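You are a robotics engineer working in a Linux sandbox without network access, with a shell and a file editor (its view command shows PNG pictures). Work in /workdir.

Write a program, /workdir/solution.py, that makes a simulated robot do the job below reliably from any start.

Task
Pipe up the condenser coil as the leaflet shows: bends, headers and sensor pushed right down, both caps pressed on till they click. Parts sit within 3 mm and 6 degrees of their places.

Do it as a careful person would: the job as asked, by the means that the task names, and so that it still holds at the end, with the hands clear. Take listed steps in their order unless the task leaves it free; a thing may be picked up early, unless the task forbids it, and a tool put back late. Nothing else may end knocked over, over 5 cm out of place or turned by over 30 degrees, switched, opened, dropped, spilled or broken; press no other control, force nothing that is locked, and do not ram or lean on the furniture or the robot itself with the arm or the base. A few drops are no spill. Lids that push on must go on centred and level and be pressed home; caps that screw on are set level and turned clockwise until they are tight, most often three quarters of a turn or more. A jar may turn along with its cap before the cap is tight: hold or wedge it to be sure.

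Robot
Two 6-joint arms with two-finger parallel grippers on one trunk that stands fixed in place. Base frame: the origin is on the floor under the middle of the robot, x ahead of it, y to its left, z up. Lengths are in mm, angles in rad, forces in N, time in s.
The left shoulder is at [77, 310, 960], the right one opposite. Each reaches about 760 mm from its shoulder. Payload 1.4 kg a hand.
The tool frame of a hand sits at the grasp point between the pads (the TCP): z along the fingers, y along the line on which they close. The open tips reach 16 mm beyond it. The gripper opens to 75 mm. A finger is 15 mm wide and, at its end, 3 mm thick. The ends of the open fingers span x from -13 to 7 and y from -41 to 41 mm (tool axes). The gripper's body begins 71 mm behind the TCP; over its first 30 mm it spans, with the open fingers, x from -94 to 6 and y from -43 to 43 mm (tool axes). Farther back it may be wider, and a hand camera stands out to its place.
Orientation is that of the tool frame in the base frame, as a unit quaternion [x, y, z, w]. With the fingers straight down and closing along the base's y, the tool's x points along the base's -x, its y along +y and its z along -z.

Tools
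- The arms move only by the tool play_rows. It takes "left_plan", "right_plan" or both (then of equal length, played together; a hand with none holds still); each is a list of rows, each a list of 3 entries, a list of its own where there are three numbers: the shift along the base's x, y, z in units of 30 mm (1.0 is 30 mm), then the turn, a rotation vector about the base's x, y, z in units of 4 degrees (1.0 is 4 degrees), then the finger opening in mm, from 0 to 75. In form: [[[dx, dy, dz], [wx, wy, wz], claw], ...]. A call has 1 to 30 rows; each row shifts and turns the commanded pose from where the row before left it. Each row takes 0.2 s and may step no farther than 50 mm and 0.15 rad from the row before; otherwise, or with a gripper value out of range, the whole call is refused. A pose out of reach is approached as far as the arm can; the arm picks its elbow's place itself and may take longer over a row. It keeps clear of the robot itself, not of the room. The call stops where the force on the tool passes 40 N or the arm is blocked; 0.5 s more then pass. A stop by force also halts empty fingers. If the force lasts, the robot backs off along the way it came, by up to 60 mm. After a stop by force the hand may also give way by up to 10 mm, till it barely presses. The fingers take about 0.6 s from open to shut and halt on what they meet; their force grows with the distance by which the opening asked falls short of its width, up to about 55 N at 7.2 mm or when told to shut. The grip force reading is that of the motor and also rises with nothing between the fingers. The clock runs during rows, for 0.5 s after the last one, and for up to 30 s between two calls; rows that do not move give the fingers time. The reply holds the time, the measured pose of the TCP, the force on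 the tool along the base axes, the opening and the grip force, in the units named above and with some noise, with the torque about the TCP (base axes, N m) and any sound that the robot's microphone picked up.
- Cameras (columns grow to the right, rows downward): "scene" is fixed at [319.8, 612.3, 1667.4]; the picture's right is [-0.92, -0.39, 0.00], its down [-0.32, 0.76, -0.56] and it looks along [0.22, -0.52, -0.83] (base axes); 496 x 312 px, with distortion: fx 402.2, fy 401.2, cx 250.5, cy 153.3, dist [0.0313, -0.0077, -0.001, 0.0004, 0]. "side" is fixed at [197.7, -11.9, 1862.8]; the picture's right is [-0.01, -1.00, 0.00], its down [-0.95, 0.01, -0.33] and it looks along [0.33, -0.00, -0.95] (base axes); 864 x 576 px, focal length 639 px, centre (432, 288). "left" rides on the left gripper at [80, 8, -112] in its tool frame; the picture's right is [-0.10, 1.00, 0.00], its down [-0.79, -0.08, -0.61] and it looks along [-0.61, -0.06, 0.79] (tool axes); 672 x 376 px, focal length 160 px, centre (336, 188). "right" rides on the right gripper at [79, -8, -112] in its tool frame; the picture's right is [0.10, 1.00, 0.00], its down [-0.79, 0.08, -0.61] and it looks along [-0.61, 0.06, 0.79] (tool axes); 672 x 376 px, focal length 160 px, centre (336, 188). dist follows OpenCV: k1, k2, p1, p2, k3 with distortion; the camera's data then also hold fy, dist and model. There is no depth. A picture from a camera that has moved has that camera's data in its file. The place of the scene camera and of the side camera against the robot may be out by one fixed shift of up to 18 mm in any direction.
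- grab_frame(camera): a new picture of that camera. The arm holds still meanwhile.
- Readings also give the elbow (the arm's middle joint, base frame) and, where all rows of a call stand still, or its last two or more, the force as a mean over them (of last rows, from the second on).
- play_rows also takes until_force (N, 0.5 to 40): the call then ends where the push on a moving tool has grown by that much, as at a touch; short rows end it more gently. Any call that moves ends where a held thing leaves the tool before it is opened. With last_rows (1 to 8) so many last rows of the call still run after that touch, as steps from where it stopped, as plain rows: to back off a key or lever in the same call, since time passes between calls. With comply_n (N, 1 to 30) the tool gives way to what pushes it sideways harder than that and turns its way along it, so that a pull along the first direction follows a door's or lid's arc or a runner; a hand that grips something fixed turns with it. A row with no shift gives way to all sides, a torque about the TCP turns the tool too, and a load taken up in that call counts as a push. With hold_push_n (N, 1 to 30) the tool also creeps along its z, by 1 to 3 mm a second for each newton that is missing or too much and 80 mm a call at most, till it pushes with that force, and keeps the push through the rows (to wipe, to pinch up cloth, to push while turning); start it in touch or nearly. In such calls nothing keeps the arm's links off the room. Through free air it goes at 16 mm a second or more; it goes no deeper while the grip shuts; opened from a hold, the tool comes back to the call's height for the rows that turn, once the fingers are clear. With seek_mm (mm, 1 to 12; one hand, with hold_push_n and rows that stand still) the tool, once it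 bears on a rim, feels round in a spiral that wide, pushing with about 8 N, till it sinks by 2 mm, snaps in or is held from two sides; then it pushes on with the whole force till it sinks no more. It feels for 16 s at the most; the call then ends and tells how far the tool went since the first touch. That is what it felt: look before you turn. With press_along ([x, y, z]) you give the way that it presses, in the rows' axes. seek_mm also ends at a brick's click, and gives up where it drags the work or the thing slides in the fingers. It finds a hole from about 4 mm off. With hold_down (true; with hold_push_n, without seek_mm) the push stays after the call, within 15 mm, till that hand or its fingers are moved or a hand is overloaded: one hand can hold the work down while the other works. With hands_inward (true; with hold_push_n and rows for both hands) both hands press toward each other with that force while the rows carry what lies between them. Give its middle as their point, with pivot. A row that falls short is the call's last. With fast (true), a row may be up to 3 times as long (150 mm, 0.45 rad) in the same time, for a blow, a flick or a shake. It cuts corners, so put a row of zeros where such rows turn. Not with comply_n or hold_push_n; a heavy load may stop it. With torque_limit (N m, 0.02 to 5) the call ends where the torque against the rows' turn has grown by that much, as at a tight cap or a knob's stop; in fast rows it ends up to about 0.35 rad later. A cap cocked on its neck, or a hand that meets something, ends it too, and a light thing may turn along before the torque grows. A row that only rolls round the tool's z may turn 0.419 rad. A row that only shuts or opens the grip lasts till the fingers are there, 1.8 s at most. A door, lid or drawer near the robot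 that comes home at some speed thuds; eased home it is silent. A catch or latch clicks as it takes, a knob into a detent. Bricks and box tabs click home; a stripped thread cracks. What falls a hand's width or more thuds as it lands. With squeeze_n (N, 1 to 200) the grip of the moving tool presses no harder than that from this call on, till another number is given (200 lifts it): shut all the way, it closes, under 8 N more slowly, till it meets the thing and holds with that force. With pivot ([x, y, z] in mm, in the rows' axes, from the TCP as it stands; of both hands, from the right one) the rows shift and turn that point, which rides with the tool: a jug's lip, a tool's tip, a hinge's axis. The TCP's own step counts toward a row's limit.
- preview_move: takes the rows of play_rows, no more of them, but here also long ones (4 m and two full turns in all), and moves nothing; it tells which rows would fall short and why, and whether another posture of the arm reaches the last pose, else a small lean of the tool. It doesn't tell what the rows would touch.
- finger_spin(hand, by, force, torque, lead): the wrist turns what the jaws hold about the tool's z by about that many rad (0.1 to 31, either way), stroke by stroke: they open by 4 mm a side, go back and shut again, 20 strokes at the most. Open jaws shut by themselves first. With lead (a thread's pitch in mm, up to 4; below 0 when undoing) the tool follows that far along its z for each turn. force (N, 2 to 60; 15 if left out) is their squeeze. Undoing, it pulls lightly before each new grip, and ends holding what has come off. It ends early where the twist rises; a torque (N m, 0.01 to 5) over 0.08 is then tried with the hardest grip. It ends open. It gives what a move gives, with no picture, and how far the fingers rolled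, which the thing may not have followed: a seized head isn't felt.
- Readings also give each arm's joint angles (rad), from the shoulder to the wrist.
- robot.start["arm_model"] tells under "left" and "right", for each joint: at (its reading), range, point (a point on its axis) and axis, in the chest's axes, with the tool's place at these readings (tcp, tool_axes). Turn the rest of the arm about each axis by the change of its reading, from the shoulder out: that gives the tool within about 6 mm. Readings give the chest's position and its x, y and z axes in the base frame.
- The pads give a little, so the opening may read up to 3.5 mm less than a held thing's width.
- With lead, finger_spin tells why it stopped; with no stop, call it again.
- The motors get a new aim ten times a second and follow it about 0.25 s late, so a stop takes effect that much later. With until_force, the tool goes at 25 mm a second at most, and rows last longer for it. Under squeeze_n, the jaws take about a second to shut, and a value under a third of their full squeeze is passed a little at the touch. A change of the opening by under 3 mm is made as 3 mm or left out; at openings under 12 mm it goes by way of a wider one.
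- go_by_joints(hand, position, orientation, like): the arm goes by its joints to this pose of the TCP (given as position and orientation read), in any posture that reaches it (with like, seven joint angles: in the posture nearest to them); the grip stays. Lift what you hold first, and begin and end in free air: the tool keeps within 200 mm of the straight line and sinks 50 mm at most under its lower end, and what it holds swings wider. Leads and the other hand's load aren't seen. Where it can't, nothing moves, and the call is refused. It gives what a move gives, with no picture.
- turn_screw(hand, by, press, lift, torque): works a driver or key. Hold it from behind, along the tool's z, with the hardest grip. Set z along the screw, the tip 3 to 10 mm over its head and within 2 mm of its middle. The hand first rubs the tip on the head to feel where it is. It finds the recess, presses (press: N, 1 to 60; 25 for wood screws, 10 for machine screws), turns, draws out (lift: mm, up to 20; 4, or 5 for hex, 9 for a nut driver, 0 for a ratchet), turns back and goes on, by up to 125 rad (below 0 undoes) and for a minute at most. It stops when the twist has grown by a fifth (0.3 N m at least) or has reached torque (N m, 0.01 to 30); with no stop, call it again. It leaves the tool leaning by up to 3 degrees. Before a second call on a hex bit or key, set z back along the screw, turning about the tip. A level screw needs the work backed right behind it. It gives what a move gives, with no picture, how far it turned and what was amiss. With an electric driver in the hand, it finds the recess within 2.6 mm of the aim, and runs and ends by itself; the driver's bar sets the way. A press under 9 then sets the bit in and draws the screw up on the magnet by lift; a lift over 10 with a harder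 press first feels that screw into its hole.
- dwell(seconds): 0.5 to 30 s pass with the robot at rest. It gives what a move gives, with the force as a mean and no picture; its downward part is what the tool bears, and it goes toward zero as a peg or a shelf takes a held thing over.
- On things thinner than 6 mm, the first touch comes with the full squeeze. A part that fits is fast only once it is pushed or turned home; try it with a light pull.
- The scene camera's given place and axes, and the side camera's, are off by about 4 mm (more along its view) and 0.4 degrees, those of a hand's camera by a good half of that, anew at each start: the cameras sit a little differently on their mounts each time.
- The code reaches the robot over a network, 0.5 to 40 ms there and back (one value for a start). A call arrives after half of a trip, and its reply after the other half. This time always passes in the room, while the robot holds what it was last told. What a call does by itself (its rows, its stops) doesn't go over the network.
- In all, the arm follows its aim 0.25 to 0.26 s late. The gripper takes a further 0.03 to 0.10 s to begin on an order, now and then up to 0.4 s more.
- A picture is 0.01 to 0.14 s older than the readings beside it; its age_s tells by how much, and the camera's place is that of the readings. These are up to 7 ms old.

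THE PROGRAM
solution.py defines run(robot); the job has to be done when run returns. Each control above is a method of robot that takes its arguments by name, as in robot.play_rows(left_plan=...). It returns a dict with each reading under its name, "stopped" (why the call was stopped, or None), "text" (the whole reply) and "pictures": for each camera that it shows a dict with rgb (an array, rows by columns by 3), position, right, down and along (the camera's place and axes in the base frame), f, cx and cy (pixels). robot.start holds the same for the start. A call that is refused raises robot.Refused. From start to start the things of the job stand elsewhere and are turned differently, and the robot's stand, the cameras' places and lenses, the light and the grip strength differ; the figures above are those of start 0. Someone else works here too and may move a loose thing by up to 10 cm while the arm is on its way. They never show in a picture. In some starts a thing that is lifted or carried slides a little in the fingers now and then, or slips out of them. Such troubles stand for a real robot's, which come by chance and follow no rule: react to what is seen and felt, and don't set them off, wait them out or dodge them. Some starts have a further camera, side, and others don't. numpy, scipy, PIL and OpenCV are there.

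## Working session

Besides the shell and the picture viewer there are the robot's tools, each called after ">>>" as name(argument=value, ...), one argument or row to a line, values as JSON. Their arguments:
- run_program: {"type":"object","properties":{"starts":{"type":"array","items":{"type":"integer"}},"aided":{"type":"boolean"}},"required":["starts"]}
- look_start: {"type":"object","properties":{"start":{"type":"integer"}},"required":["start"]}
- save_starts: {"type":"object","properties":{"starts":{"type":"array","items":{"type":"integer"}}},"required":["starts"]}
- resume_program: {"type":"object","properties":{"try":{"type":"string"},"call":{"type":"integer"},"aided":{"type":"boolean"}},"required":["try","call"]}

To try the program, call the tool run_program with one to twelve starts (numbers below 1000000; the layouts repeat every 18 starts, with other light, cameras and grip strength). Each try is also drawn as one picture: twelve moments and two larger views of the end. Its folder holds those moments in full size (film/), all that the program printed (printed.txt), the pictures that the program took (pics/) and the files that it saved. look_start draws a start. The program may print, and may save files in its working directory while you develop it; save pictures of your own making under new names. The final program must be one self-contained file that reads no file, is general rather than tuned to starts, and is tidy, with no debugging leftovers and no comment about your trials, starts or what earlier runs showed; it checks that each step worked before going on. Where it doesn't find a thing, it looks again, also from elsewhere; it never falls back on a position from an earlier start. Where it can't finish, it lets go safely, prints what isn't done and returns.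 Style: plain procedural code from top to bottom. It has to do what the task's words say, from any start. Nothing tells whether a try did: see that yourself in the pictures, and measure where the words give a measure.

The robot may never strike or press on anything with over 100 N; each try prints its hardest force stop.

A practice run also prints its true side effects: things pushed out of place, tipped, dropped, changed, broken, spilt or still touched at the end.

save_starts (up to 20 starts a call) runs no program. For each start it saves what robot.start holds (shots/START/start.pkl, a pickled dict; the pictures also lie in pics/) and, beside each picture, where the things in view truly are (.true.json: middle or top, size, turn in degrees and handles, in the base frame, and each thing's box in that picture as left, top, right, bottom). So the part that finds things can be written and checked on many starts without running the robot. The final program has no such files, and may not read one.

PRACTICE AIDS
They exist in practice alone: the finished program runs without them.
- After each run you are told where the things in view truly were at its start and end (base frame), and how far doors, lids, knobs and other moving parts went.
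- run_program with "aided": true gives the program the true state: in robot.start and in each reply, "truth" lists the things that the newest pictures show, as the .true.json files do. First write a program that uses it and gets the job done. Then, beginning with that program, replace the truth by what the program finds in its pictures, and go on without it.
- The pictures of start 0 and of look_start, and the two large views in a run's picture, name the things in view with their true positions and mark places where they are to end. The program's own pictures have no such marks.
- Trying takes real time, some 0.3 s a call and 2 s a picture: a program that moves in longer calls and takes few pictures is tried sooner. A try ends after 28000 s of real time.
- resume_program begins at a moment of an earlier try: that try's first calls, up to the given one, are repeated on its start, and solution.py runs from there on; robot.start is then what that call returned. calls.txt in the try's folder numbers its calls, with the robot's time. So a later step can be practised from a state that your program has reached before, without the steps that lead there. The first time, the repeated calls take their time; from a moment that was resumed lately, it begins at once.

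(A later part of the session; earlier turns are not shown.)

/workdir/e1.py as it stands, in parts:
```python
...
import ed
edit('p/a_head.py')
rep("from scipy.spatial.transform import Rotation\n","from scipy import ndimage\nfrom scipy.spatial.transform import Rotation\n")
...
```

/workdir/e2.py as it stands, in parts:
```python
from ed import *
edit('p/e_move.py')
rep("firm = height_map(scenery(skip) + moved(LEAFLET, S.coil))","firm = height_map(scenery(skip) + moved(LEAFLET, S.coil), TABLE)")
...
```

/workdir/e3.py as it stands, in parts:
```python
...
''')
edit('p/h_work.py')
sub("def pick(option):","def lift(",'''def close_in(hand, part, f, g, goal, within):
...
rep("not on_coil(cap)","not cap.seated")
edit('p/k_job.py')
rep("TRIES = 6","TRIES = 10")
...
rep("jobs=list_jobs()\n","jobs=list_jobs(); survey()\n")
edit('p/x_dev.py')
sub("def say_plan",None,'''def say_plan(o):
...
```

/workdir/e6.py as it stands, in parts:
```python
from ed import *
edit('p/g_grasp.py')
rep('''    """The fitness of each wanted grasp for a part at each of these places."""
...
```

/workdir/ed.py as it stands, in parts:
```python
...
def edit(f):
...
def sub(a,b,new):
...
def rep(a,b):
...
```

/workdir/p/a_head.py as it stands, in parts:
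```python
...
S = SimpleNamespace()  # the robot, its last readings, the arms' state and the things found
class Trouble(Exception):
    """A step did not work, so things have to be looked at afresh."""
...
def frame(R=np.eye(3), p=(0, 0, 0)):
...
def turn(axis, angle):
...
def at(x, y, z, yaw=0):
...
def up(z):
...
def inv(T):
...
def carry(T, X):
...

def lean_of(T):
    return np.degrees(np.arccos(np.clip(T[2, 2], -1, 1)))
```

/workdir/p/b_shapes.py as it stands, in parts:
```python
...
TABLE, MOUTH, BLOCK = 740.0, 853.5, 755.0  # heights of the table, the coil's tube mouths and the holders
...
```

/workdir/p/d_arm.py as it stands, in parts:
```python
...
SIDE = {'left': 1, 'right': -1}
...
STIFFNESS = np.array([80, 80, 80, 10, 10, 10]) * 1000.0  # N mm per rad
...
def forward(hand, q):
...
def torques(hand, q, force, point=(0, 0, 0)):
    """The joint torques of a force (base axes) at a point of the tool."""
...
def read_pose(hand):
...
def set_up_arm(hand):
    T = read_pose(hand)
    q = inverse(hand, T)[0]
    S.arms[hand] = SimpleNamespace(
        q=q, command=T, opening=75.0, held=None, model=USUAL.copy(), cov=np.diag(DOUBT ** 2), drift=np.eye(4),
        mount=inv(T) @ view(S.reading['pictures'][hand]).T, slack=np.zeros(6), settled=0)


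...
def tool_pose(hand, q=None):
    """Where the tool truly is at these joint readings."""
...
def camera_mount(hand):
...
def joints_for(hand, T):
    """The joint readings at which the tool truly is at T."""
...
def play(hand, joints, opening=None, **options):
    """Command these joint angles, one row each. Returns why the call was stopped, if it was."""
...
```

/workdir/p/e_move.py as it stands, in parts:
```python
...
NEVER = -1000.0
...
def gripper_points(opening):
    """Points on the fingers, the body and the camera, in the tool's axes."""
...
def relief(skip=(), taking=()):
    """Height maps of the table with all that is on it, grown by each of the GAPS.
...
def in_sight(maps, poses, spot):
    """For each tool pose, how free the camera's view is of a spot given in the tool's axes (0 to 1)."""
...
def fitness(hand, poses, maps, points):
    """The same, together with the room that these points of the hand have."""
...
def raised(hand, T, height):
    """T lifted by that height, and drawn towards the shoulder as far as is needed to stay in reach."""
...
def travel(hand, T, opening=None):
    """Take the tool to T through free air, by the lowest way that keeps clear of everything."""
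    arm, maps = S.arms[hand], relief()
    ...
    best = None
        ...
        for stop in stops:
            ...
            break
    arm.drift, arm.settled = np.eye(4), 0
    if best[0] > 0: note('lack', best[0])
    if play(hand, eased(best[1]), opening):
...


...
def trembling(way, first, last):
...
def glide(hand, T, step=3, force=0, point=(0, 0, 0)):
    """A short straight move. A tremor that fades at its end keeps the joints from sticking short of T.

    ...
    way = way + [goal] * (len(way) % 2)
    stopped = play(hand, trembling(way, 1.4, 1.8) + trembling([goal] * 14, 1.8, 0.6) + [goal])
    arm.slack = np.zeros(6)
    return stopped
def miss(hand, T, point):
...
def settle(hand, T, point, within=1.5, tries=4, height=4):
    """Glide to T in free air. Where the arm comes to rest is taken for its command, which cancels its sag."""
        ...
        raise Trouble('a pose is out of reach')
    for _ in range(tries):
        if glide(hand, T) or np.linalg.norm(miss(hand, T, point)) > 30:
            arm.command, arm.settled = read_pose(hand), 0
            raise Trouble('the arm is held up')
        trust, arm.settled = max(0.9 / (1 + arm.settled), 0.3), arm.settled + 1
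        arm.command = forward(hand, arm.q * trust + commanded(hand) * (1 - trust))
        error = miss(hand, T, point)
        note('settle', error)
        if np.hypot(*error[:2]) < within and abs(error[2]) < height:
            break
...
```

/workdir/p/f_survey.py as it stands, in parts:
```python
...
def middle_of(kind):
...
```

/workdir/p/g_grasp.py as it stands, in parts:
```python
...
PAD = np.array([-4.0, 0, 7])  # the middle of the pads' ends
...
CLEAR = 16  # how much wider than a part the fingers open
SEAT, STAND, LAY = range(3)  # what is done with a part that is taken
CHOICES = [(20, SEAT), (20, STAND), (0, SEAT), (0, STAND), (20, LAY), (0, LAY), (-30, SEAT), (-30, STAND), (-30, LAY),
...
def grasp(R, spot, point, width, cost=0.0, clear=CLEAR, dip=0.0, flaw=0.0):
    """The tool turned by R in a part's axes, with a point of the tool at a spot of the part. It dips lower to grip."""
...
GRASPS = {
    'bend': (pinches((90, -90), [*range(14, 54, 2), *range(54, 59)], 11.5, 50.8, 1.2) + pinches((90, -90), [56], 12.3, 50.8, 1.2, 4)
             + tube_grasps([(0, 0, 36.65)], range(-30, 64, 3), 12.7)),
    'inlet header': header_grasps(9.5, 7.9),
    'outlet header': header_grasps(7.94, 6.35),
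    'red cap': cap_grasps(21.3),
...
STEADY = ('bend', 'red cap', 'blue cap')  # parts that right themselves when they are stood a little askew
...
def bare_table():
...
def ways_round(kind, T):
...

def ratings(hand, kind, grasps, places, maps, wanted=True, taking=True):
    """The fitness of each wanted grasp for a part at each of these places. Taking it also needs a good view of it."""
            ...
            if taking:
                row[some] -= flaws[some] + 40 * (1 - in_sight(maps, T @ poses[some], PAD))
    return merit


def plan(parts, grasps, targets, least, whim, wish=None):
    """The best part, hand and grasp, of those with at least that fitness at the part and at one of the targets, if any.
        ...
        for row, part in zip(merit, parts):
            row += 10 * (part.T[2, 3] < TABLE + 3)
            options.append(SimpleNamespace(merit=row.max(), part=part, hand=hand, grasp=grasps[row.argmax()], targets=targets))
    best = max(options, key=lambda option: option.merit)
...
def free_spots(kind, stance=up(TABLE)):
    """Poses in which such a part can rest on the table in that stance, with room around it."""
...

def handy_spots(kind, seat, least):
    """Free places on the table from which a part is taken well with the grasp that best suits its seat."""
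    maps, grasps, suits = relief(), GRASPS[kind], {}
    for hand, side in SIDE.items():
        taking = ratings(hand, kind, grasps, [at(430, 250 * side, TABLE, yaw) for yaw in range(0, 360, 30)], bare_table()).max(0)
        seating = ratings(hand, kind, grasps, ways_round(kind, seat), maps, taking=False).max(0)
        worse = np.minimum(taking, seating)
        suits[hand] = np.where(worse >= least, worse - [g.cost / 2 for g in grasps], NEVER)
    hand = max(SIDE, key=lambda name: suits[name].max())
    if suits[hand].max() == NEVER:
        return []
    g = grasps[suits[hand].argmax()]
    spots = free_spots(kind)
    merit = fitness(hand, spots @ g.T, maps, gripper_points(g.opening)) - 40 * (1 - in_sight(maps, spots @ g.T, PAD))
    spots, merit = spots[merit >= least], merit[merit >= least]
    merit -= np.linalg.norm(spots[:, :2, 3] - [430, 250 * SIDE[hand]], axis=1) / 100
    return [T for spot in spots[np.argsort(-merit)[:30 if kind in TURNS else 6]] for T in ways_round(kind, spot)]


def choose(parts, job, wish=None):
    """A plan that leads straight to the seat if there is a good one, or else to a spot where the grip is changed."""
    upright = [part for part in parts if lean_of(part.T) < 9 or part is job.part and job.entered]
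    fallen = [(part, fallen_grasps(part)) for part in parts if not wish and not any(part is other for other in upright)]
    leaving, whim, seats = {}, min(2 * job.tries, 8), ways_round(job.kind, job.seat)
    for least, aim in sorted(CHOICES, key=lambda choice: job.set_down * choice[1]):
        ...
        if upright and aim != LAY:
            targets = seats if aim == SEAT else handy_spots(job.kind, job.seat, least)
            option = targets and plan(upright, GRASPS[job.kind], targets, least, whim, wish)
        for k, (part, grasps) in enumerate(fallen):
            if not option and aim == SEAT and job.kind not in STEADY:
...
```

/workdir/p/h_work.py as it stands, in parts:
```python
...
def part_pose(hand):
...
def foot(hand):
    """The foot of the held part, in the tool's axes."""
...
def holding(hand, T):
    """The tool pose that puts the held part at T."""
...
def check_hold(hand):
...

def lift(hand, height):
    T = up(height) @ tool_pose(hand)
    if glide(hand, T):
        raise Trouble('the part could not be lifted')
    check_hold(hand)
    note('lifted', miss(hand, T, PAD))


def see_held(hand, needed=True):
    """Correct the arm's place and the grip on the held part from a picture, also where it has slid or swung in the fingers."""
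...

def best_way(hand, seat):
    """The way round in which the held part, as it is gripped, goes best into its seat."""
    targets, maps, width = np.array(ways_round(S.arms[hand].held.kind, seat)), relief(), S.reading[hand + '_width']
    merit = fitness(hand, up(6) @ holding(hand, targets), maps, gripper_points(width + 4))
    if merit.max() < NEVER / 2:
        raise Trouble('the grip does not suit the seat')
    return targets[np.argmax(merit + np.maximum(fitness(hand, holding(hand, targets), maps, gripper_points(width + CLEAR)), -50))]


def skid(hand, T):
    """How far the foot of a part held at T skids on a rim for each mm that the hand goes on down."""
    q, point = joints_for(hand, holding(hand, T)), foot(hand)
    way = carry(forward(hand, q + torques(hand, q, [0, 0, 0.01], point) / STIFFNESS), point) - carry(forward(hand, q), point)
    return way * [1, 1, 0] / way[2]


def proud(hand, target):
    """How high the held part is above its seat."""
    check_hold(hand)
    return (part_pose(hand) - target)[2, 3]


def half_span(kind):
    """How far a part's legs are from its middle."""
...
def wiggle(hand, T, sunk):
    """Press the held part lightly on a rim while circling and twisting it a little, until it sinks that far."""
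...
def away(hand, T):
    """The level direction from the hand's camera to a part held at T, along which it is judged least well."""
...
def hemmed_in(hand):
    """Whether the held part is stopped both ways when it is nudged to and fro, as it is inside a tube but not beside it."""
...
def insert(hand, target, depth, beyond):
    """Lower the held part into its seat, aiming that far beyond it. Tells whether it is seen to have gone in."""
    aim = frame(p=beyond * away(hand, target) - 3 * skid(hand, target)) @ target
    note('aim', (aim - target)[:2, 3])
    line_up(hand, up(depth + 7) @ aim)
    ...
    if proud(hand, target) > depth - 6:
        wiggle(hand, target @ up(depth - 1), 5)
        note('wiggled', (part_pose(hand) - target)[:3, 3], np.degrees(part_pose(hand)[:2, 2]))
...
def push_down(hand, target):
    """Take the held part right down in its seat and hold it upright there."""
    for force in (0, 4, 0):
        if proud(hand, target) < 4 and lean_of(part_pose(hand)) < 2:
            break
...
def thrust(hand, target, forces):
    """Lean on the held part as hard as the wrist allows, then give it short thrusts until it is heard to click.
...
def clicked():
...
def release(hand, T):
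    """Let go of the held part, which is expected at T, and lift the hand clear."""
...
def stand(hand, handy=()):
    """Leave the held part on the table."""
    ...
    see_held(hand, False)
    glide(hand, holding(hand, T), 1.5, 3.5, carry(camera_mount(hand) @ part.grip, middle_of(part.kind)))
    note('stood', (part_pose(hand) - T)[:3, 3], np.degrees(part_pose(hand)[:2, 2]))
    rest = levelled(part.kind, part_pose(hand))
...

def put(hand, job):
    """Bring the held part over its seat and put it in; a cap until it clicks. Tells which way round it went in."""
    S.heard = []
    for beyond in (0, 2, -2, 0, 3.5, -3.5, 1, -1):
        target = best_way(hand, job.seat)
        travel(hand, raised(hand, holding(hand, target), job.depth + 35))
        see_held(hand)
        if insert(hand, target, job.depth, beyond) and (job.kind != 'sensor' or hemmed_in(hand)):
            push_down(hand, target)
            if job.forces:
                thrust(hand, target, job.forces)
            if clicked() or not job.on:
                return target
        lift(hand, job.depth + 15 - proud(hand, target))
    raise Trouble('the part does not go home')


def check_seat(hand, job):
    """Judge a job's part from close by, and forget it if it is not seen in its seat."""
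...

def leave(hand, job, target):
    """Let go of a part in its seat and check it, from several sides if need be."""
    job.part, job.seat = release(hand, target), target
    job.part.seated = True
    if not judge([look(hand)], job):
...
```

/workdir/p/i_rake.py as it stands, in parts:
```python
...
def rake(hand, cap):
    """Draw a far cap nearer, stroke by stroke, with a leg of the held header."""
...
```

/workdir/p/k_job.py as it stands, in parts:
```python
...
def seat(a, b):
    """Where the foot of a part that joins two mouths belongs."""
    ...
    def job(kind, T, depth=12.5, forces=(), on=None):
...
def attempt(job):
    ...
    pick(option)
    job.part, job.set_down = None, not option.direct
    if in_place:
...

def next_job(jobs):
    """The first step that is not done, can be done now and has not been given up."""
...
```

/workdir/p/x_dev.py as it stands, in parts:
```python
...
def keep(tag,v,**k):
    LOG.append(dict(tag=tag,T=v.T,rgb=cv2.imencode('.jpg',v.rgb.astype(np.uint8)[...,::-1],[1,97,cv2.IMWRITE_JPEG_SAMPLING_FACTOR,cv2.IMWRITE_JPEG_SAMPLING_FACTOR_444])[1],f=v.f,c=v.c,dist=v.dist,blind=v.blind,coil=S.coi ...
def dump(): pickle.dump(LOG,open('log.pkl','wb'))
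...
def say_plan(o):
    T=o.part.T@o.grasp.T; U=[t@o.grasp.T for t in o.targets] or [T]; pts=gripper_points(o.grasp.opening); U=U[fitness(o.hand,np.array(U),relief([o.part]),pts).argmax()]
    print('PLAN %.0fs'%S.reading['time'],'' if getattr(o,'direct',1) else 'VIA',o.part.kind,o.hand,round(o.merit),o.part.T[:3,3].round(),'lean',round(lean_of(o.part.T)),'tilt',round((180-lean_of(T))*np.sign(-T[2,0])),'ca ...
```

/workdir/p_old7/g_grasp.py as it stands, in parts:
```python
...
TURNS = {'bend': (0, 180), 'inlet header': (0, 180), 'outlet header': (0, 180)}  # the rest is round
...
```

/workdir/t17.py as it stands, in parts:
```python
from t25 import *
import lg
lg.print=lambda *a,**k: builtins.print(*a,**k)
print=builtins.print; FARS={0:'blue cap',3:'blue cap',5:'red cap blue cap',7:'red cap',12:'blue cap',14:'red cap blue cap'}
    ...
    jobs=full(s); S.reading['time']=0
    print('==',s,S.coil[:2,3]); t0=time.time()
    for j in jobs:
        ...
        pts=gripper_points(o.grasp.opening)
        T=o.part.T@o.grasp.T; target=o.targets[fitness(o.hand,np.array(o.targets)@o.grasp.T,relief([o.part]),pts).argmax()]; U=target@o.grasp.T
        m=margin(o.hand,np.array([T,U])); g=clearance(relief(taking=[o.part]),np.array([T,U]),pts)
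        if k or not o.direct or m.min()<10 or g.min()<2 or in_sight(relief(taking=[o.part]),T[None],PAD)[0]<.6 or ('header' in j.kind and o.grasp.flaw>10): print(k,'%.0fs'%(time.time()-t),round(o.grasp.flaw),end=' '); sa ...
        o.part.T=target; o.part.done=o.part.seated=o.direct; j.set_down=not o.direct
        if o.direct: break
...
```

```bash
cd /workdir; python3 - <<'E'
exec(open('ed.py').read())
edit('p/a_head.py')
rep('''def lean_of(T):''','''def leaning(T, angle):
    """T leant towards the robot about its own origin."""
    return frame(turn('y', np.radians(-angle)) @ T[:3, :3], T[:3, 3])


def lean_of(T):''')
edit('p/d_arm.py')
rep("slack=np.zeros(6), settled=0)","slack=np.zeros(6), settled=0, tremor=1.0)")
edit('p/e_move.py')
rep("    arm.drift, arm.settled = np.eye(4), 0\n","    arm.drift, arm.settled, arm.tremor = np.eye(4), 0, 1.0\n")
rep("""    stopped = play(hand, trembling(way, 1.4, 1.8) + trembling([goal] * 14, 1.8, 0.6) + [goal])
""","""    least, some, most = arm.tremor * np.array([0.6, 1.4, 1.8])
    stopped = play(hand, trembling(way, some, most) + trembling([goal] * 14, most, least) + [goal])
""")
sub('''    for _ in range(tries):
        if glide(hand, T) or''','''        trust, arm.settled''','''    for _ in range(tries):
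        stopped = glide(hand, T)
        if stopped and arm.tremor == 1 and not arm.held:  # fingertips that brush the table make much of the tremor
            arm.tremor = 0.5
            stopped = glide(hand, T)
        if stopped or np.linalg.norm(miss(hand, T, point)) > 35:
            arm.command, arm.settled = read_pose(hand), 0
            raise Trouble('the arm is held up')
''')
edit('p/g_grasp.py')
rep('''def ratings(hand''','''def seatings(kind, seat):
    """The poses in which a part can enter its seat. Where the arm's reach ends, a short part may lean a little."""
    return [leaning(T, angle) for angle in ((0, 2, 4, 6) if kind in STEADY else (0,)) for T in ways_round(kind, seat)]


def ratings(hand''')
rep('''                row[some] -= flaws[some] + 40 * (1 - in_sight(maps, T @ poses[some], PAD))
''','''                row[some] -= flaws[some] + 40 * (1 - in_sight(maps, T @ poses[some], PAD))
            else:
                row[some] -= ASKEW * lean_of(T)
''')
rep("SEAT, STAND, LAY = range(3)","ASKEW = 15  # the fitness that is lost with each degree that a part leans as it is seated\nSEAT, STAND, LAY = range(3)")
rep('''            row += 10 * (part.T[2, 3] < TABLE + 3)
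''','''            row += 10 * (part.T[2, 3] < TABLE + 3) + SIDE[hand] * part.T[1, 3] / 20  # leave what both hands can reach
''')
sub('def handy_spots','def choose','''def handy_spots(kind, seat, least):
    """Free places on the table from which a part is taken well with the grasp that best suits its seat.

    There are two lists: the best places, and the best of those that the other hand can reach too.
    """
    maps, grasps, suits = relief(), GRASPS[kind], {}
    for hand, side in SIDE.items():
        taking = ratings(hand, kind, grasps, [at(430, 250 * side, TABLE, yaw) for yaw in range(0, 360, 30)], bare_table()).max(0)
        seating = ratings(hand, kind, grasps, seatings(kind, seat), maps, taking >= least, False).max(0)
        worse = np.minimum(taking, seating)
        suits[hand] = np.where(worse >= least, worse - [g.cost / 2 for g in grasps], NEVER)
    hand = max(SIDE, key=lambda name: suits[name].max())
    if suits[hand].max() == NEVER:
        return []
    g, spots = grasps[suits[hand].argmax()], free_spots(kind)
    merit = fitness(hand, spots @ g.T, maps, gripper_points(g.opening)) - 40 * (1 - in_sight(maps, spots @ g.T, PAD))
    order = np.argsort(np.linalg.norm(spots[:, :2, 3] - [430, 250 * SIDE[hand]], axis=1) / 100 - merit)
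    spots = spots[order[merit[order] >= least]]
    return [[T for spot in some[:30 if kind in TURNS else 6] for T in ways_round(kind, spot)]
            for some in (spots, spots[abs(spots[:, 1, 3]) < 70]) if len(some)]


''')
rep("min(2 * job.tries, 8), ways_round(job.kind, job.seat)","min(2 * job.tries, 8), seatings(job.kind, job.seat)")
rep('''            targets = seats if aim == SEAT else handy_spots(job.kind, job.seat, least)
            option = targets and plan(upright, GRASPS[job.kind], targets, least, whim, wish)
''','''            for targets in [seats] if aim == SEAT else handy_spots(job.kind, job.seat, least):
                option = option or plan(upright, GRASPS[job.kind], targets, least, whim, wish)
''')
edit('p/h_work.py')
sub('def lift(','def see_held','''def lift(hand, height):
    """Lift the held part by that height, however much its weight bends the arm."""
    S.arms[hand].settled = 0
    settle(hand, raised(hand, tool_pose(hand), height), PAD, 15, 3, 10)
    check_hold(hand)


''')
sub('def best_way','def proud','''def best_way(hand, seat):
    """The pose in which the held part, as it is gripped, goes best into its seat."""
    targets, maps, width = np.array(seatings(S.arms[hand].held.kind, seat)), relief(), S.reading[hand + '_width']
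    merit = fitness(hand, up(6) @ holding(hand, targets), maps, gripper_points(width + 4))
    if merit.max() < NEVER / 2:
        raise Trouble('the grip does not suit the seat')
    merit += np.maximum(fitness(hand, holding(hand, targets), maps, gripper_points(width + CLEAR)), -50)
    return targets[np.argmax(merit - [2 * ASKEW * lean_of(T) for T in targets])]


def nearest_way(hand, seat):
    """The way round in which the held part is in its seat."""
    return min(ways_round(S.arms[hand].held.kind, seat), key=lambda T: np.linalg.norm(T - part_pose(hand)))


def give(hand, T):
    """How far the foot of a part held at T moves for each newton that pushes it up."""
    q, point = joints_for(hand, holding(hand, T)), foot(hand)
    pushed = q + torques(hand, q, [0, 0, 0.01], point) / STIFFNESS
    return 100 * (carry(forward(hand, pushed), point) - carry(forward(hand, q), point))


''')
rep('''    aim = frame(p=beyond * away(hand, target) - 3 * skid(hand, target)) @ target
''','''    skid = give(hand, target) / give(hand, target)[2] * [1, 1, 0]  # on a rim, for each mm that the hand goes on down
    aim = frame(p=beyond * away(hand, target) - 3 * skid) @ target
''')
rep("wiggle(hand, target @ up(depth - 1), 5)","wiggle(hand, up(depth - 1) @ target, 5)")
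rep("and hold it upright there.","and hold it straight there.")
rep("lean_of(part_pose(hand)) < 2:","lean_of(inv(target) @ part_pose(hand)) < 2:")
rep('''    glide(hand, holding(hand, T), 1.5, 3.5, carry(camera_mount(hand) @ part.grip, middle_of(part.kind)))
''','''    middle = carry(camera_mount(hand) @ part.grip, middle_of(part.kind))
    glide(hand, holding(hand, T), 1.5, min(10 / give(hand, T)[2], 3.5), middle)
''')
sub('def put(','def check_seat','''def put(hand, job):
    """Bring the held part over its seat and put it in; a cap until it clicks."""
    S.heard = []
    for beyond in (0, 2, -2, 3.5, -3.5):
        target = best_way(hand, job.seat)
        travel(hand, raised(hand, holding(hand, target), job.depth + 35))
        see_held(hand)
        if insert(hand, target, job.depth, beyond) and (job.kind != 'sensor' or hemmed_in(hand)):
            push_down(hand, target)
            if job.forces:
                thrust(hand, target, job.forces)
            if clicked() or not job.on:
                return
        lift(hand, job.depth + 15 - proud(hand, target))
    raise Trouble('the part does not go home')


''')
rep('''def leave(hand, job, target):
    """Let go of a part in its seat and check it, from several sides if need be."""
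    job.part, job.seat = release(hand, target), target
''','''def leave(hand, job):
    """Let go of a part in its seat and check it, from several sides if need be."""
    job.seat = nearest_way(hand, job.seat)
    job.part = release(hand, job.seat)
''')
edit('p/k_job.py')
sub('    job.part, job.set_down = None','def next_job','''    job.part, job.set_down = None, not option.direct and bool(option.targets)
    if in_place:
        see_held(hand)
        push_down(hand, nearest_way(hand, job.seat))
        return leave(hand, job)
    lift(hand, 40)
    if cap:
        rake(hand, cap)
    if not option.direct:
        return stand(hand, option.targets)
    put(hand, job)
    leave(hand, job)


''')
edit('p/x_dev.py')
rep("truth=getattr(S,'truth',None),","truth=getattr(S,'truth',None),models={h:a.model for h,a in S.arms.items()},fixtures=S.fixtures,")
rep("U=U[fitness(o.hand,np.array(U),relief([o.part]),pts).argmax()]","k=(fitness(o.hand,np.array(U),relief([o.part]),pts)-(np.array([ASKEW*lean_of(t) for t in o.targets]) if o.targets else 0)).argmax(); U=U[k]")
rep("'sight %.1f'%in_sight(relief(taking=[o.part]),T[None],PAD)[0])","'sight %.1f'%in_sight(relief(taking=[o.part]),T[None],PAD)[0],'ASKEW %.0f'%lean_of(o.targets[k]) if o.targets and lean_of(o.targets[k])>1 else '')")
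edit('t17.py')
rep("target=o.targets[fitness(o.hand,np.array(o.targets)@o.grasp.T,relief([o.part]),pts).argmax()]","target=o.targets[(fitness(o.hand,np.array(o.targets)@o.grasp.T,relief([o.part]),pts)-[ASKEW*lean_of(t) for t in o.targets]).argmax()]")
rep("if k or not o.direct or","if k or lean_of(target)>1 or not o.direct or")
rep("o.part.T=target;","o.part.T=j.seat if o.direct else target;")
rep("    print('==',s","    if os.environ.get('BAD'):\n        for h in SIDE: S.arms[h].model[3]-=np.radians(4.2); S.arms[h].model[6]-=float(os.environ['BAD'])\n    print('==',s")
rep("import lg","import lg,os")
edit(None)
E
grep -n 'skid' p/*.py | grep -v '^p/x'; (BAD=22 python3 t17.py 3 13 2 14 15 9 > v/o1.txt 2>&1 &) ; python3 t17.py 3 13 2 14 15 9 2>&1 | cut -c1-170; sleep 20; echo BAD; cut -c1-170 v/o1.txt
```

```text
p/h_work.py:182:    skid = give(hand, target) / give(hand, target)[2] * [1, 1, 0]  # on a rim, for each mm that the hand goes on down
p/h_work.py:183:    aim = frame(p=beyond * away(hand, target) - 3 * skid) @ target
== 3 [664. -14.]
0 1s 0 PLAN 0s VIA bend right 113 [ 502. -248.  745.] lean 0 tilt 0 cant 0 12.7 28.7 margin [27. 23.] gap [ 6. 12.] sight 1.0 
1 0s 0 PLAN 0s  bend right 112 [ 430. -240.  740.] lean 0 tilt 54 cant 0 50.8 66.8 margin [31. 24.] gap [6. 4.] sight 1.0 
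0 1s 0 PLAN 0s VIA bend right 111 [ 500. -206.  745.] lean 0 tilt 0 cant 0 12.7 28.7 margin [26. 23.] gap [ 6. 12.] sight 1.0 
1 0s 0 PLAN 0s  bend right 113 [ 430. -240.  740.] lean 0 tilt 46 cant 0 50.8 66.8 margin [49. 31.] gap [6. 4.] sight 1.0 
0 4s 0 PLAN 0s  red cap left 64 [561. 242. 740.] lean 0 tilt 54 cant 0 21.3 37.3 margin [52. 13.] gap [4. 8.] sight 1.0 ASKEW 2
   14s
== 13 [637. -50.]
0 2s 0 PLAN 0s VIA bend right 78 [ 565. -234.  740.] lean 0 tilt 34 cant 0 50.8 66.8 margin [66. 37.] gap [0. 8.] sight 1.0 
1 0s 0 PLAN 0s  bend right 111 [ 430. -270.  740.] lean 0 tilt 39 cant 0 12.7 28.7 margin [50. 30.] gap [4. 6.] sight 1.0 
   7s
== 2 [667.   7.]
0 1s 0 PLAN 0s VIA bend right 111 [ 486. -206.  745.] lean 0 tilt 0 cant 0 12.7 28.7 margin [30. 46.] gap [ 6. 12.] sight 1.0 
1 0s 0 PLAN 0s  bend right 104 [ 430. -270.  740.] lean 0 tilt 54 cant 0 50.8 66.8 margin [40. 13.] gap [6. 4.] sight 1.0 
0 0s 0 PLAN 0s  red cap left 86 [705. 344. 740.] lean 0 tilt 54 cant 0 21.3 37.3 margin [37. 10.] gap [4. 8.] sight 1.0 
   6s
== 14 [652. 100.]
0 1s 0 PLAN 0s VIA bend left 116 [491. 319. 745.] lean 0 tilt 0 cant 0 12.7 28.7 margin [31. 47.] gap [ 6. 12.] sight 1.0 
1 0s 0 PLAN 0s  bend left 114 [400. 240. 740.] lean 0 tilt 44 cant 0 50.8 66.8 margin [26. 29.] gap [6. 4.] sight 1.0 
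0 1s 0 PLAN 0s VIA bend left 114 [489. 277. 745.] lean 0 tilt 0 cant 0 12.7 28.7 margin [31. 49.] gap [ 6. 12.] sight 1.0 
1 0s 0 PLAN 0s  bend left 104 [400. 240. 740.] lean 0 tilt 54 cant 0 50.8 66.8 margin [32. 14.] gap [6. 4.] sight 1.0 
0 0s 0 PLAN 0s  bend left 85 [488. 235. 745.] lean 0 tilt 56 cant 0 50.8 66.8 margin [ 9. 39.] gap [4. 4.] sight 1.0 
   7s
== 15 [637.  97.]
0 1s 0 PLAN 0s VIA bend left 114 [523. 290. 745.] lean 0 tilt 9 cant 0 12.7 28.7 margin [41. 53.] gap [ 6. 12.] sight 1.0 
1 0s 0 PLAN 0s  bend left 114 [430. 240. 740.] lean 0 tilt 40 cant 0 50.8 66.8 margin [41. 26.] gap [6. 4.] sight 1.0 
0 1s 0 PLAN 0s VIA bend left 110 [515. 249. 745.] lean 0 tilt 18 cant 0 12.7 28.7 margin [58. 34.] gap [ 6. 12.] sight 1.0 
1 0s 0 PLAN 0s  bend left 112 [430. 240. 740.] lean 0 tilt 54 cant 0 50.8 66.8 margin [31. 25.] gap [6. 4.] sight 1.0 
0 0s 19 PLAN 0s  outlet header right 84 [ 690. -159.  745.] lean 0 tilt 60 cant 0 12.7 28.7 margin [31. 34.] gap [ 6. 12.] sight 1.0 
   8s
== 9 [661.  94.]
0 1s 0 PLAN 0s VIA bend left 126 [477. 308. 740.] lean 0 tilt 34 cant 0 50.8 66.8 margin [33. 45.] gap [6. 8.] sight 1.0 
1 0s 0 PLAN 0s  bend left 74 [400. 240. 740.] lean 0 tilt 56 cant 0 50.8 66.8 margin [25. 10.] gap [2. 4.] sight 1.0 
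   6s
BAD
```

```bash
cd /workdir; sleep 15; cut -c1-170 v/o1.txt
```

```text
== 3 [664. -14.]
0 1s 0 PLAN 0s  bend left 64 [482. 182. 740.] lean 0 tilt 56 cant 0 50.8 66.8 margin [42.  8.] gap [2. 4.] sight 1.0 
0 1s 0 PLAN 0s VIA bend right 112 [ 502. -248.  745.] lean 0 tilt 3 cant 0 12.7 28.7 margin [24. 22.] gap [ 6. 12.] sight 1.0 
1 0s 0 PLAN 0s  bend right 87 [ 430. -240.  740.] lean 0 tilt 55 cant 0 50.8 66.8 margin [36.  8.] gap [4. 4.] sight 1.0 
0 1s 0 PLAN 0s VIA bend right 110 [ 500. -206.  745.] lean 0 tilt 6 cant 0 12.7 28.7 margin [29. 21.] gap [ 6. 12.] sight 1.0 
1 0s 0 PLAN 0s  bend right 112 [ 430. -240.  740.] lean 0 tilt 50 cant 0 50.8 66.8 margin [48. 27.] gap [6. 4.] sight 1.0 
NO PLAN red cap
   14s
== 13 [637. -50.]
0 2s 0 PLAN 0s VIA bend right 78 [ 565. -234.  740.] lean 0 tilt 34 cant 0 50.8 66.8 margin [66. 39.] gap [0. 8.] sight 1.0 
1 0s 0 PLAN 0s  bend right 110 [ 430. -270.  740.] lean 0 tilt 45 cant 0 12.7 28.7 margin [40. 32.] gap [4. 6.] sight 1.0 
0 3s 0 PLAN 0s  red cap left 10 [577. 352. 740.] lean 0 tilt 56 cant 0 21.3 37.3 margin [36. 13.] gap [0. 8.] sight 1.0 ASKEW 2
0 4s 0 PLAN 0s  blue cap right 89 [ 725. -440.  740.] lean 0 tilt 54 cant 0 18 34 margin [ 2. 27.] gap [4. 8.] sight 1.0 
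   14s
== 2 [667.   7.]
0 2s 0 PLAN 0s  bend right -8 [ 484. -164.  745.] lean 0 tilt 56 cant 0 50.8 66.8 margin [13.  7.] gap [4. 4.] sight 0.0 ASKEW 2
0 2s 0 PLAN 0s VIA bend right 110 [ 486. -206.  745.] lean 0 tilt 3 cant 0 12.7 28.7 margin [26. 40.] gap [ 6. 12.] sight 1.0 
1 0s 0 PLAN 0s  bend right 113 [ 430. -270.  740.] lean 0 tilt 54 cant 0 50.8 66.8 margin [41. 31.] gap [6. 4.] sight 1.0 
0 1s 0 PLAN 0s  bend right 40 [479. -80. 745.] lean 0 tilt 60 cant 0 12.7 28.7 margin [42.  8.] gap [6. 6.] sight 1.0 ASKEW 2
0 4s 0 PLAN 0s  red cap left -16 [705. 344. 740.] lean 0 tilt 56 cant 0 21.3 37.3 margin [22. 14.] gap [0. 8.] sight 1.0 ASKEW 4
   15s
== 14 [652. 100.]
0 1s 0 PLAN 0s VIA bend left 116 [491. 319. 745.] lean 0 tilt 3 cant 0 12.7 28.7 margin [27. 44.] gap [ 6. 12.] sight 1.0 
1 0s 0 PLAN 0s  bend left 113 [400. 240. 740.] lean 0 tilt 48 cant 0 50.8 66.8 margin [48. 25.] gap [6. 4.] sight 1.0 
0 2s 0 PLAN 0s  bend left 4 [489. 277. 745.] lean 0 tilt 56 cant 0 50.8 66.8 margin [2. 9.] gap [4. 4.] sight 1.0 ASKEW 2
0 1s 0 PLAN 0s VIA bend left 110 [486. 193. 745.] lean 0 tilt 3 cant 0 12.7 28.7 margin [25. 44.] gap [ 6. 12.] sight 1.0 
1 0s 0 PLAN 0s  bend left 103 [400. 240. 740.] lean 0 tilt 54 cant 0 50.8 66.8 margin [28. 14.] gap [6. 4.] sight 1.0 
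0 1s 0 PLAN 0s  bend left 60 [481.  68. 745.] lean 0 tilt 60 cant 0 12.7 28.7 margin [40.  6.] gap [6. 6.] sight 1.0 
0 0s 0 PLAN 0s  inlet header left 94 [678. 357. 745.] lean 0 tilt 72 cant 0 15.8 31.8 margin [10. 14.] gap [ 4. 12.] sight 1.0 
   9s
== 15 [637.  97.]
0 1s 0 PLAN 0s VIA bend left 114 [523. 290. 745.] lean 0 tilt 9 cant 0 12.7 28.7 margin [31. 37.] gap [ 6. 12.] sight 1.0 
1 0s 0 PLAN 0s  bend left 113 [430. 240. 740.] lean 0 tilt 46 cant 0 50.8 66.8 margin [56. 30.] gap [6. 4.] sight 1.0 
0 1s 0 PLAN 0s VIA bend left 110 [515. 249. 745.] lean 0 tilt 18 cant 0 12.7 28.7 margin [50. 54.] gap [ 6. 12.] sight 1.0 
1 0s 0 PLAN 0s  bend left 93 [430. 240. 740.] lean 0 tilt 55 cant 0 50.8 66.8 margin [29. 10.] gap [4. 4.] sight 1.0 
0 0s 21 PLAN 0s  outlet header right 82 [ 690. -159.  745.] lean 0 tilt 64 cant 0 12.7 28.7 margin [29. 29.] gap [ 6. 12.] sight 1.0 
   7s
== 9 [661.  94.]
0 1s 0 PLAN 0s VIA bend left 125 [477. 308. 740.] lean 0 tilt 32 cant 0 50.8 66.8 margin [34. 42.] gap [6. 8.] sight 1.0 
1 0s 0 PLAN 0s  bend left 112 [400. 240. 740.] lean 0 tilt 52 cant 0 50.8 66.8 margin [23. 30.] gap [6. 4.] sight 1.0 
NO PLAN bend
0 0s 0 PLAN 0s  bend left 68 [480. 149. 745.] lean 0 tilt 56 cant 0 50.8 66.8 margin [13. 10.] gap [4. 4.] sight 1.0 
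0 1s 0 PLAN 0s  bend left 13 [476.  23. 745.] lean 0 tilt 60 cant 0 12.7 28.7 margin [36. 11.] gap [6. 4.] sight 1.0 ASKEW 4
0 7s 0 PLAN 0s VIA blue cap right 116 [ 490. -324.  740.] lean 0 tilt 34 cant 0 18 34 margin [67. 44.] gap [4. 4.] sight 1.0 
1 1s 0 PLAN 0s  blue cap left 107 [400.  60. 740.] lean 0 tilt 50 cant 0 18 34 margin [38. 28.] gap [4. 8.] sight 1.0 
   16s
```

```bash
cd /workdir; ls; ls p; wc -l p/*.py solution.py
```

```text
__pycache__
coil0.json
crop.py
dev0.py
e1.py
e2.py
e3.py
e4.py
e5.py
e6.py
ed.py
kin0.py
ld.py
lg.py
mk.sh
mock.py
mont.py
notes.txt
p
p_old5
p_old6
p_old7
p_old8
p_old9
pics
pl.py
plot.py
runs
shots
shp.py
solution.py
src
start0
t1.py
t10.py
t11.py
t12.py
t13.py
t14.py
t15.py
t16.py
t17.py
t18.py
t19.py
t2.py
t20.py
t21.py
t22.py
t23.py
t24.py
t25.py
t26.py
t27.py
t28.py
t29.py
t3.py
t30.py
t31.py
t32.py
t33.py
t34.py
t35.py
t36.py
t37.py
t38.py
t39.py
t4.py
t40.py
t41.py
t42.py
t43.py
t44.py
t45.py
t46.py
t47.py
t48.py
t49.py
t5.py
t50.py
t51.py
t52.py
t53.py
t54.py
t55.py
t56.py
t57.py
t58.py
t6.py
t7.py
t8.py
t9.py
v
a_head.py
b_shapes.py
c_vision.py
d_arm.py
e_move.py
f_survey.py
g_grasp.py
h_work.py
i_rake.py
k_job.py
x1.py
x10.py
x11.py
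x11a.py
x2.py
x3.py
x4.py
x5.py
x6.py
x7.py
x8.py
x9.py
x9a.py
x_dev.py
x_lib.py
    82 p/a_head.py
    89 p/b_shapes.py
   187 p/c_vision.py
   217 p/d_arm.py
   193 p/e_move.py
   303 p/f_survey.py
   215 p/g_grasp.py
   349 p/h_work.py
   101 p/i_rake.py
   135 p/k_job.py
   112 p/x1.py
     2 p/x10.py
    20 p/x11.py
     1 p/x11a.py
    21 p/x2.py
    52 p/x3.py
    58 p/x4.py
    21 p/x5.py
    65 p/x6.py
    10 p/x7.py
    16 p/x8.py
    33 p/x9.py
     1 p/x9a.py
    19 p/x_dev.py
    25 p/x_lib.py
  1878 solution.py
  4205 total
```

```bash
cd /workdir; cat p/a_head.py p/b_shapes.py
```

```text
"""Pipe up the condenser coil: bends, headers, caps and sensor, in the leaflet's order.

Lengths are in mm and poses are 4x4 matrices. Everything is reckoned in a world frame that is tied to the
coil: each hand picture that shows the coil also refines a model of how that arm differs from its readings.
"""
from types import SimpleNamespace

import cv2
import numpy as np
from scipy import ndimage
from scipy.spatial.transform import Rotation

S = SimpleNamespace()  # the robot, its last readings, the arms' state and the things found


class Trouble(Exception):
    """A step did not work, so things have to be looked at afresh."""


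# ---------------------------------------------------------------- poses

def frame(R=np.eye(3), p=(0, 0, 0)):
    T = np.eye(4)
    T[:3, :3], T[:3, 3] = R, p
    return T


def turn(axis, angle):
    c, s = np.cos(angle), np.sin(angle)
    rows = {'x': [[1, 0, 0], [0, c, -s], [0, s, c]], 'y': [[c, 0, s], [0, 1, 0], [-s, 0, c]],
            'z': [[c, -s, 0], [s, c, 0], [0, 0, 1]]}
    return np.array(rows[axis])


def at(x, y, z, yaw=0):
    return frame(turn('z', np.radians(yaw)), (x, y, z))


def up(z):
    return frame(p=(0, 0, z))


def inv(T):
    return frame(T[:3, :3].T, -T[:3, :3].T @ T[:3, 3])


def carry(T, X):
    return np.asarray(X, float) @ T[:3, :3].T + T[:3, 3]


def twist(v):
    return frame(Rotation.from_rotvec(v[3:]).as_matrix(), v[:3])


def untwist(T):
    return np.r_[T[:3, 3], Rotation.from_matrix(T[:3, :3]).as_rotvec()]


def adjoint(T):
    """Turns a small twist in the axes of T into the same motion in the axes that T is given in."""
    R = T[:3, :3]
    return np.block([[R, np.cross(T[:3, 3], R.T).T], [np.zeros((3, 3)), R]])


def spread(*sigma):
    """Covariance of a pose from three lengths and three angles in degrees."""
    return np.diag(np.r_[sigma[:3], np.radians(sigma[3:])] ** 2)


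def yaw_of(T):
    return np.degrees(np.arctan2(T[1, 0], T[0, 0]))


def leaning(T, angle):
    """T leant towards the robot about its own origin."""
    return frame(turn('y', np.radians(-angle)) @ T[:3, :3], T[:3, 3])


def lean_of(T):
    return np.degrees(np.arccos(np.clip(T[2, 2], -1, 1)))


# ---------------------------------------------------------------- shapes: lists of (colour, corners of a convex piece)

GREY, COPPER, RED, BLUE, YELLOW, BLACK, SLATE, HIDDEN = range(8)
COLOUR = np.array([[150, 150, 146], [150, 98, 58], [165, 42, 42], [45, 95, 175], [190, 175, 30],
                   [50, 50, 50], [75, 90, 110], [60, 60, 60]], float)
TABLE, MOUTH, BLOCK = 740.0, 853.5, 755.0  # heights of the table, the coil's tube mouths and the holders
PITCH, ROW, PLATE = 38.1, 33.0, -17.9
MOUTHS = np.array([[(1 - row) * ROW, (3.75 - col - (row == 1) / 2) * PITCH, 0] for row in range(3) for col in range(8)])
WELL = np.array([30.1, -167.0, 5.2])
RINGS = [(RED, MOUTHS[0]), (RED, MOUTHS[4]), (BLUE, MOUTHS[19]), (BLUE, MOUTHS[23]), (YELLOW, WELL * [1, 1, 0])]


def ring(centre, radius, axis=(0, 0, 1), n=28):
    axis = np.array(axis, float)
    u = np.cross(axis, [0, 1, 0] if abs(axis[1]) < 0.9 else [1, 0, 0])
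    u /= np.linalg.norm(u)
    t = np.arange(n) * 2 * np.pi / n
    return np.add(centre, 1.004 * radius * (np.outer(np.cos(t), u) + np.outer(np.sin(t), np.cross(axis, u))))


def loft(colour, sections):
    return [(colour, np.vstack(pair)) for pair in zip(sections, sections[1:])]


def turned(colour, profile, origin=(0, 0, 0), axis=(0, 0, 1)):
    return loft(colour, [ring(np.add(origin, np.multiply(axis, z)), r, axis) for z, r in profile])


def box(colour, low, high):
    return [(colour, np.array([[x, y, z] for x in (low[0], high[0]) for y in (low[1], high[1])
                               for z in (low[2], high[2])], float))]


def moved(shape, T):
    return [(colour, carry(T, X)) for colour, X in shape]


def coil_shape():
    shape = [(colour, ring(centre + [0, 0, PLATE], 13.3)) for colour, centre in RINGS]
    for centre in MOUTHS:
        shape += turned(COPPER, [(0, 8.55), (-2.8, 7.12), (-13.4, 7.12), (PLATE, 6.05)], centre)
    return shape + turned(COPPER, [(0, 5.4), (PLATE - WELL[2], 5.4)], WELL)


def bend_shape():
    r, half, straight = 6.0, PITCH / 2, 17.6
    arc = [ring((half * np.cos(a), 0, straight + half * np.sin(a)), r, (-np.sin(a), 0, np.cos(a)))
           for a in np.linspace(0, np.pi, 13)]
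    return loft(COPPER, [ring((half, 0, 0), r)] + arc + [ring((-half, 0, 0), r)])


def header_shape(colour, r, stub):
    shape = turned(COPPER, [(60, stub), (75, stub), (95, stub)])
    for s in (1, -1):
        shape += turned(COPPER, [(1.1, 6.05), (15, 6.05), (35, 6.05), (60, 6.05)], (s * 2 * PITCH, 0, 0))
        for paint, stations in ((COPPER, (0, 13, 27.3)), (colour, (27.3, 42, 57.1)), (COPPER, (57.1, 72, 88.8))):
            shape += turned(paint, [(s * x, r) for x in stations], (0, 0, 60), (1, 0, 0))
    return shape


FINGER = np.array([[16, 3, -8, 3.5, 3], [0, 4.4, -21, 5.6, 5.5], [-28, 6, -43, 14, 10], [-52, 7, -69, 24, 16],
                   [-60, 7, -94, 26, 16]])  # z, front x, back x, thickness at the front and at the back


def gripper_shape(opening):
    y = opening / 2
    shape = box(HIDDEN, (-94, -43, -90), (6, 43, -60)) + box(HIDDEN, (-100, -y - 30, -62), (6, y + 30, -51))
    for s in (1, -1):
        shape += loft(BLACK, [np.array([[f, s * y, z], [f, s * (y + t), z], [b, s * (y + u), z], [b, s * y, z]])
                              for z, f, b, t, u in FINGER[:4]])
    return shape + turned(HIDDEN, [(-85, 30), (-150, 30)], (-44, 0, 0))


COIL = coil_shape()
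COIL_BODY = [piece for x, y, z in ((53, 183, PLATE), (66, 203, -77), (68, 217, -103))
             for piece in box(GREY, (-x, -y, TABLE - MOUTH), (x, y, z))]
LEAFLET = box(GREY, (135, -200, TABLE - MOUTH), (400, 235, 100))
CAPS = {'inlet header': 'red cap', 'outlet header': 'blue cap'}
SHAPES = {
    'bend': bend_shape(),
    'inlet header': header_shape(RED, 9.25, 7.6),
    'outlet header': header_shape(BLUE, 7.7, 5.95),
    'red cap': turned(RED, [(0, 11), (17.2, 10), (18, 9.2)]),
    'blue cap': turned(BLUE, [(0, 9.3), (17.2, 8.3), (18, 7.5)]),
    'sensor': (turned(GREY, [(0, 3), (24.9, 3)]) + turned(YELLOW, [(24.9, 6.2), (26.2, 7.55), (45.4, 7.55), (46.7, 6.2)])
               + turned(BLACK, [(46.7, 4.7), (53.1, 4.7), (53.7, 4.1)])),
}
```

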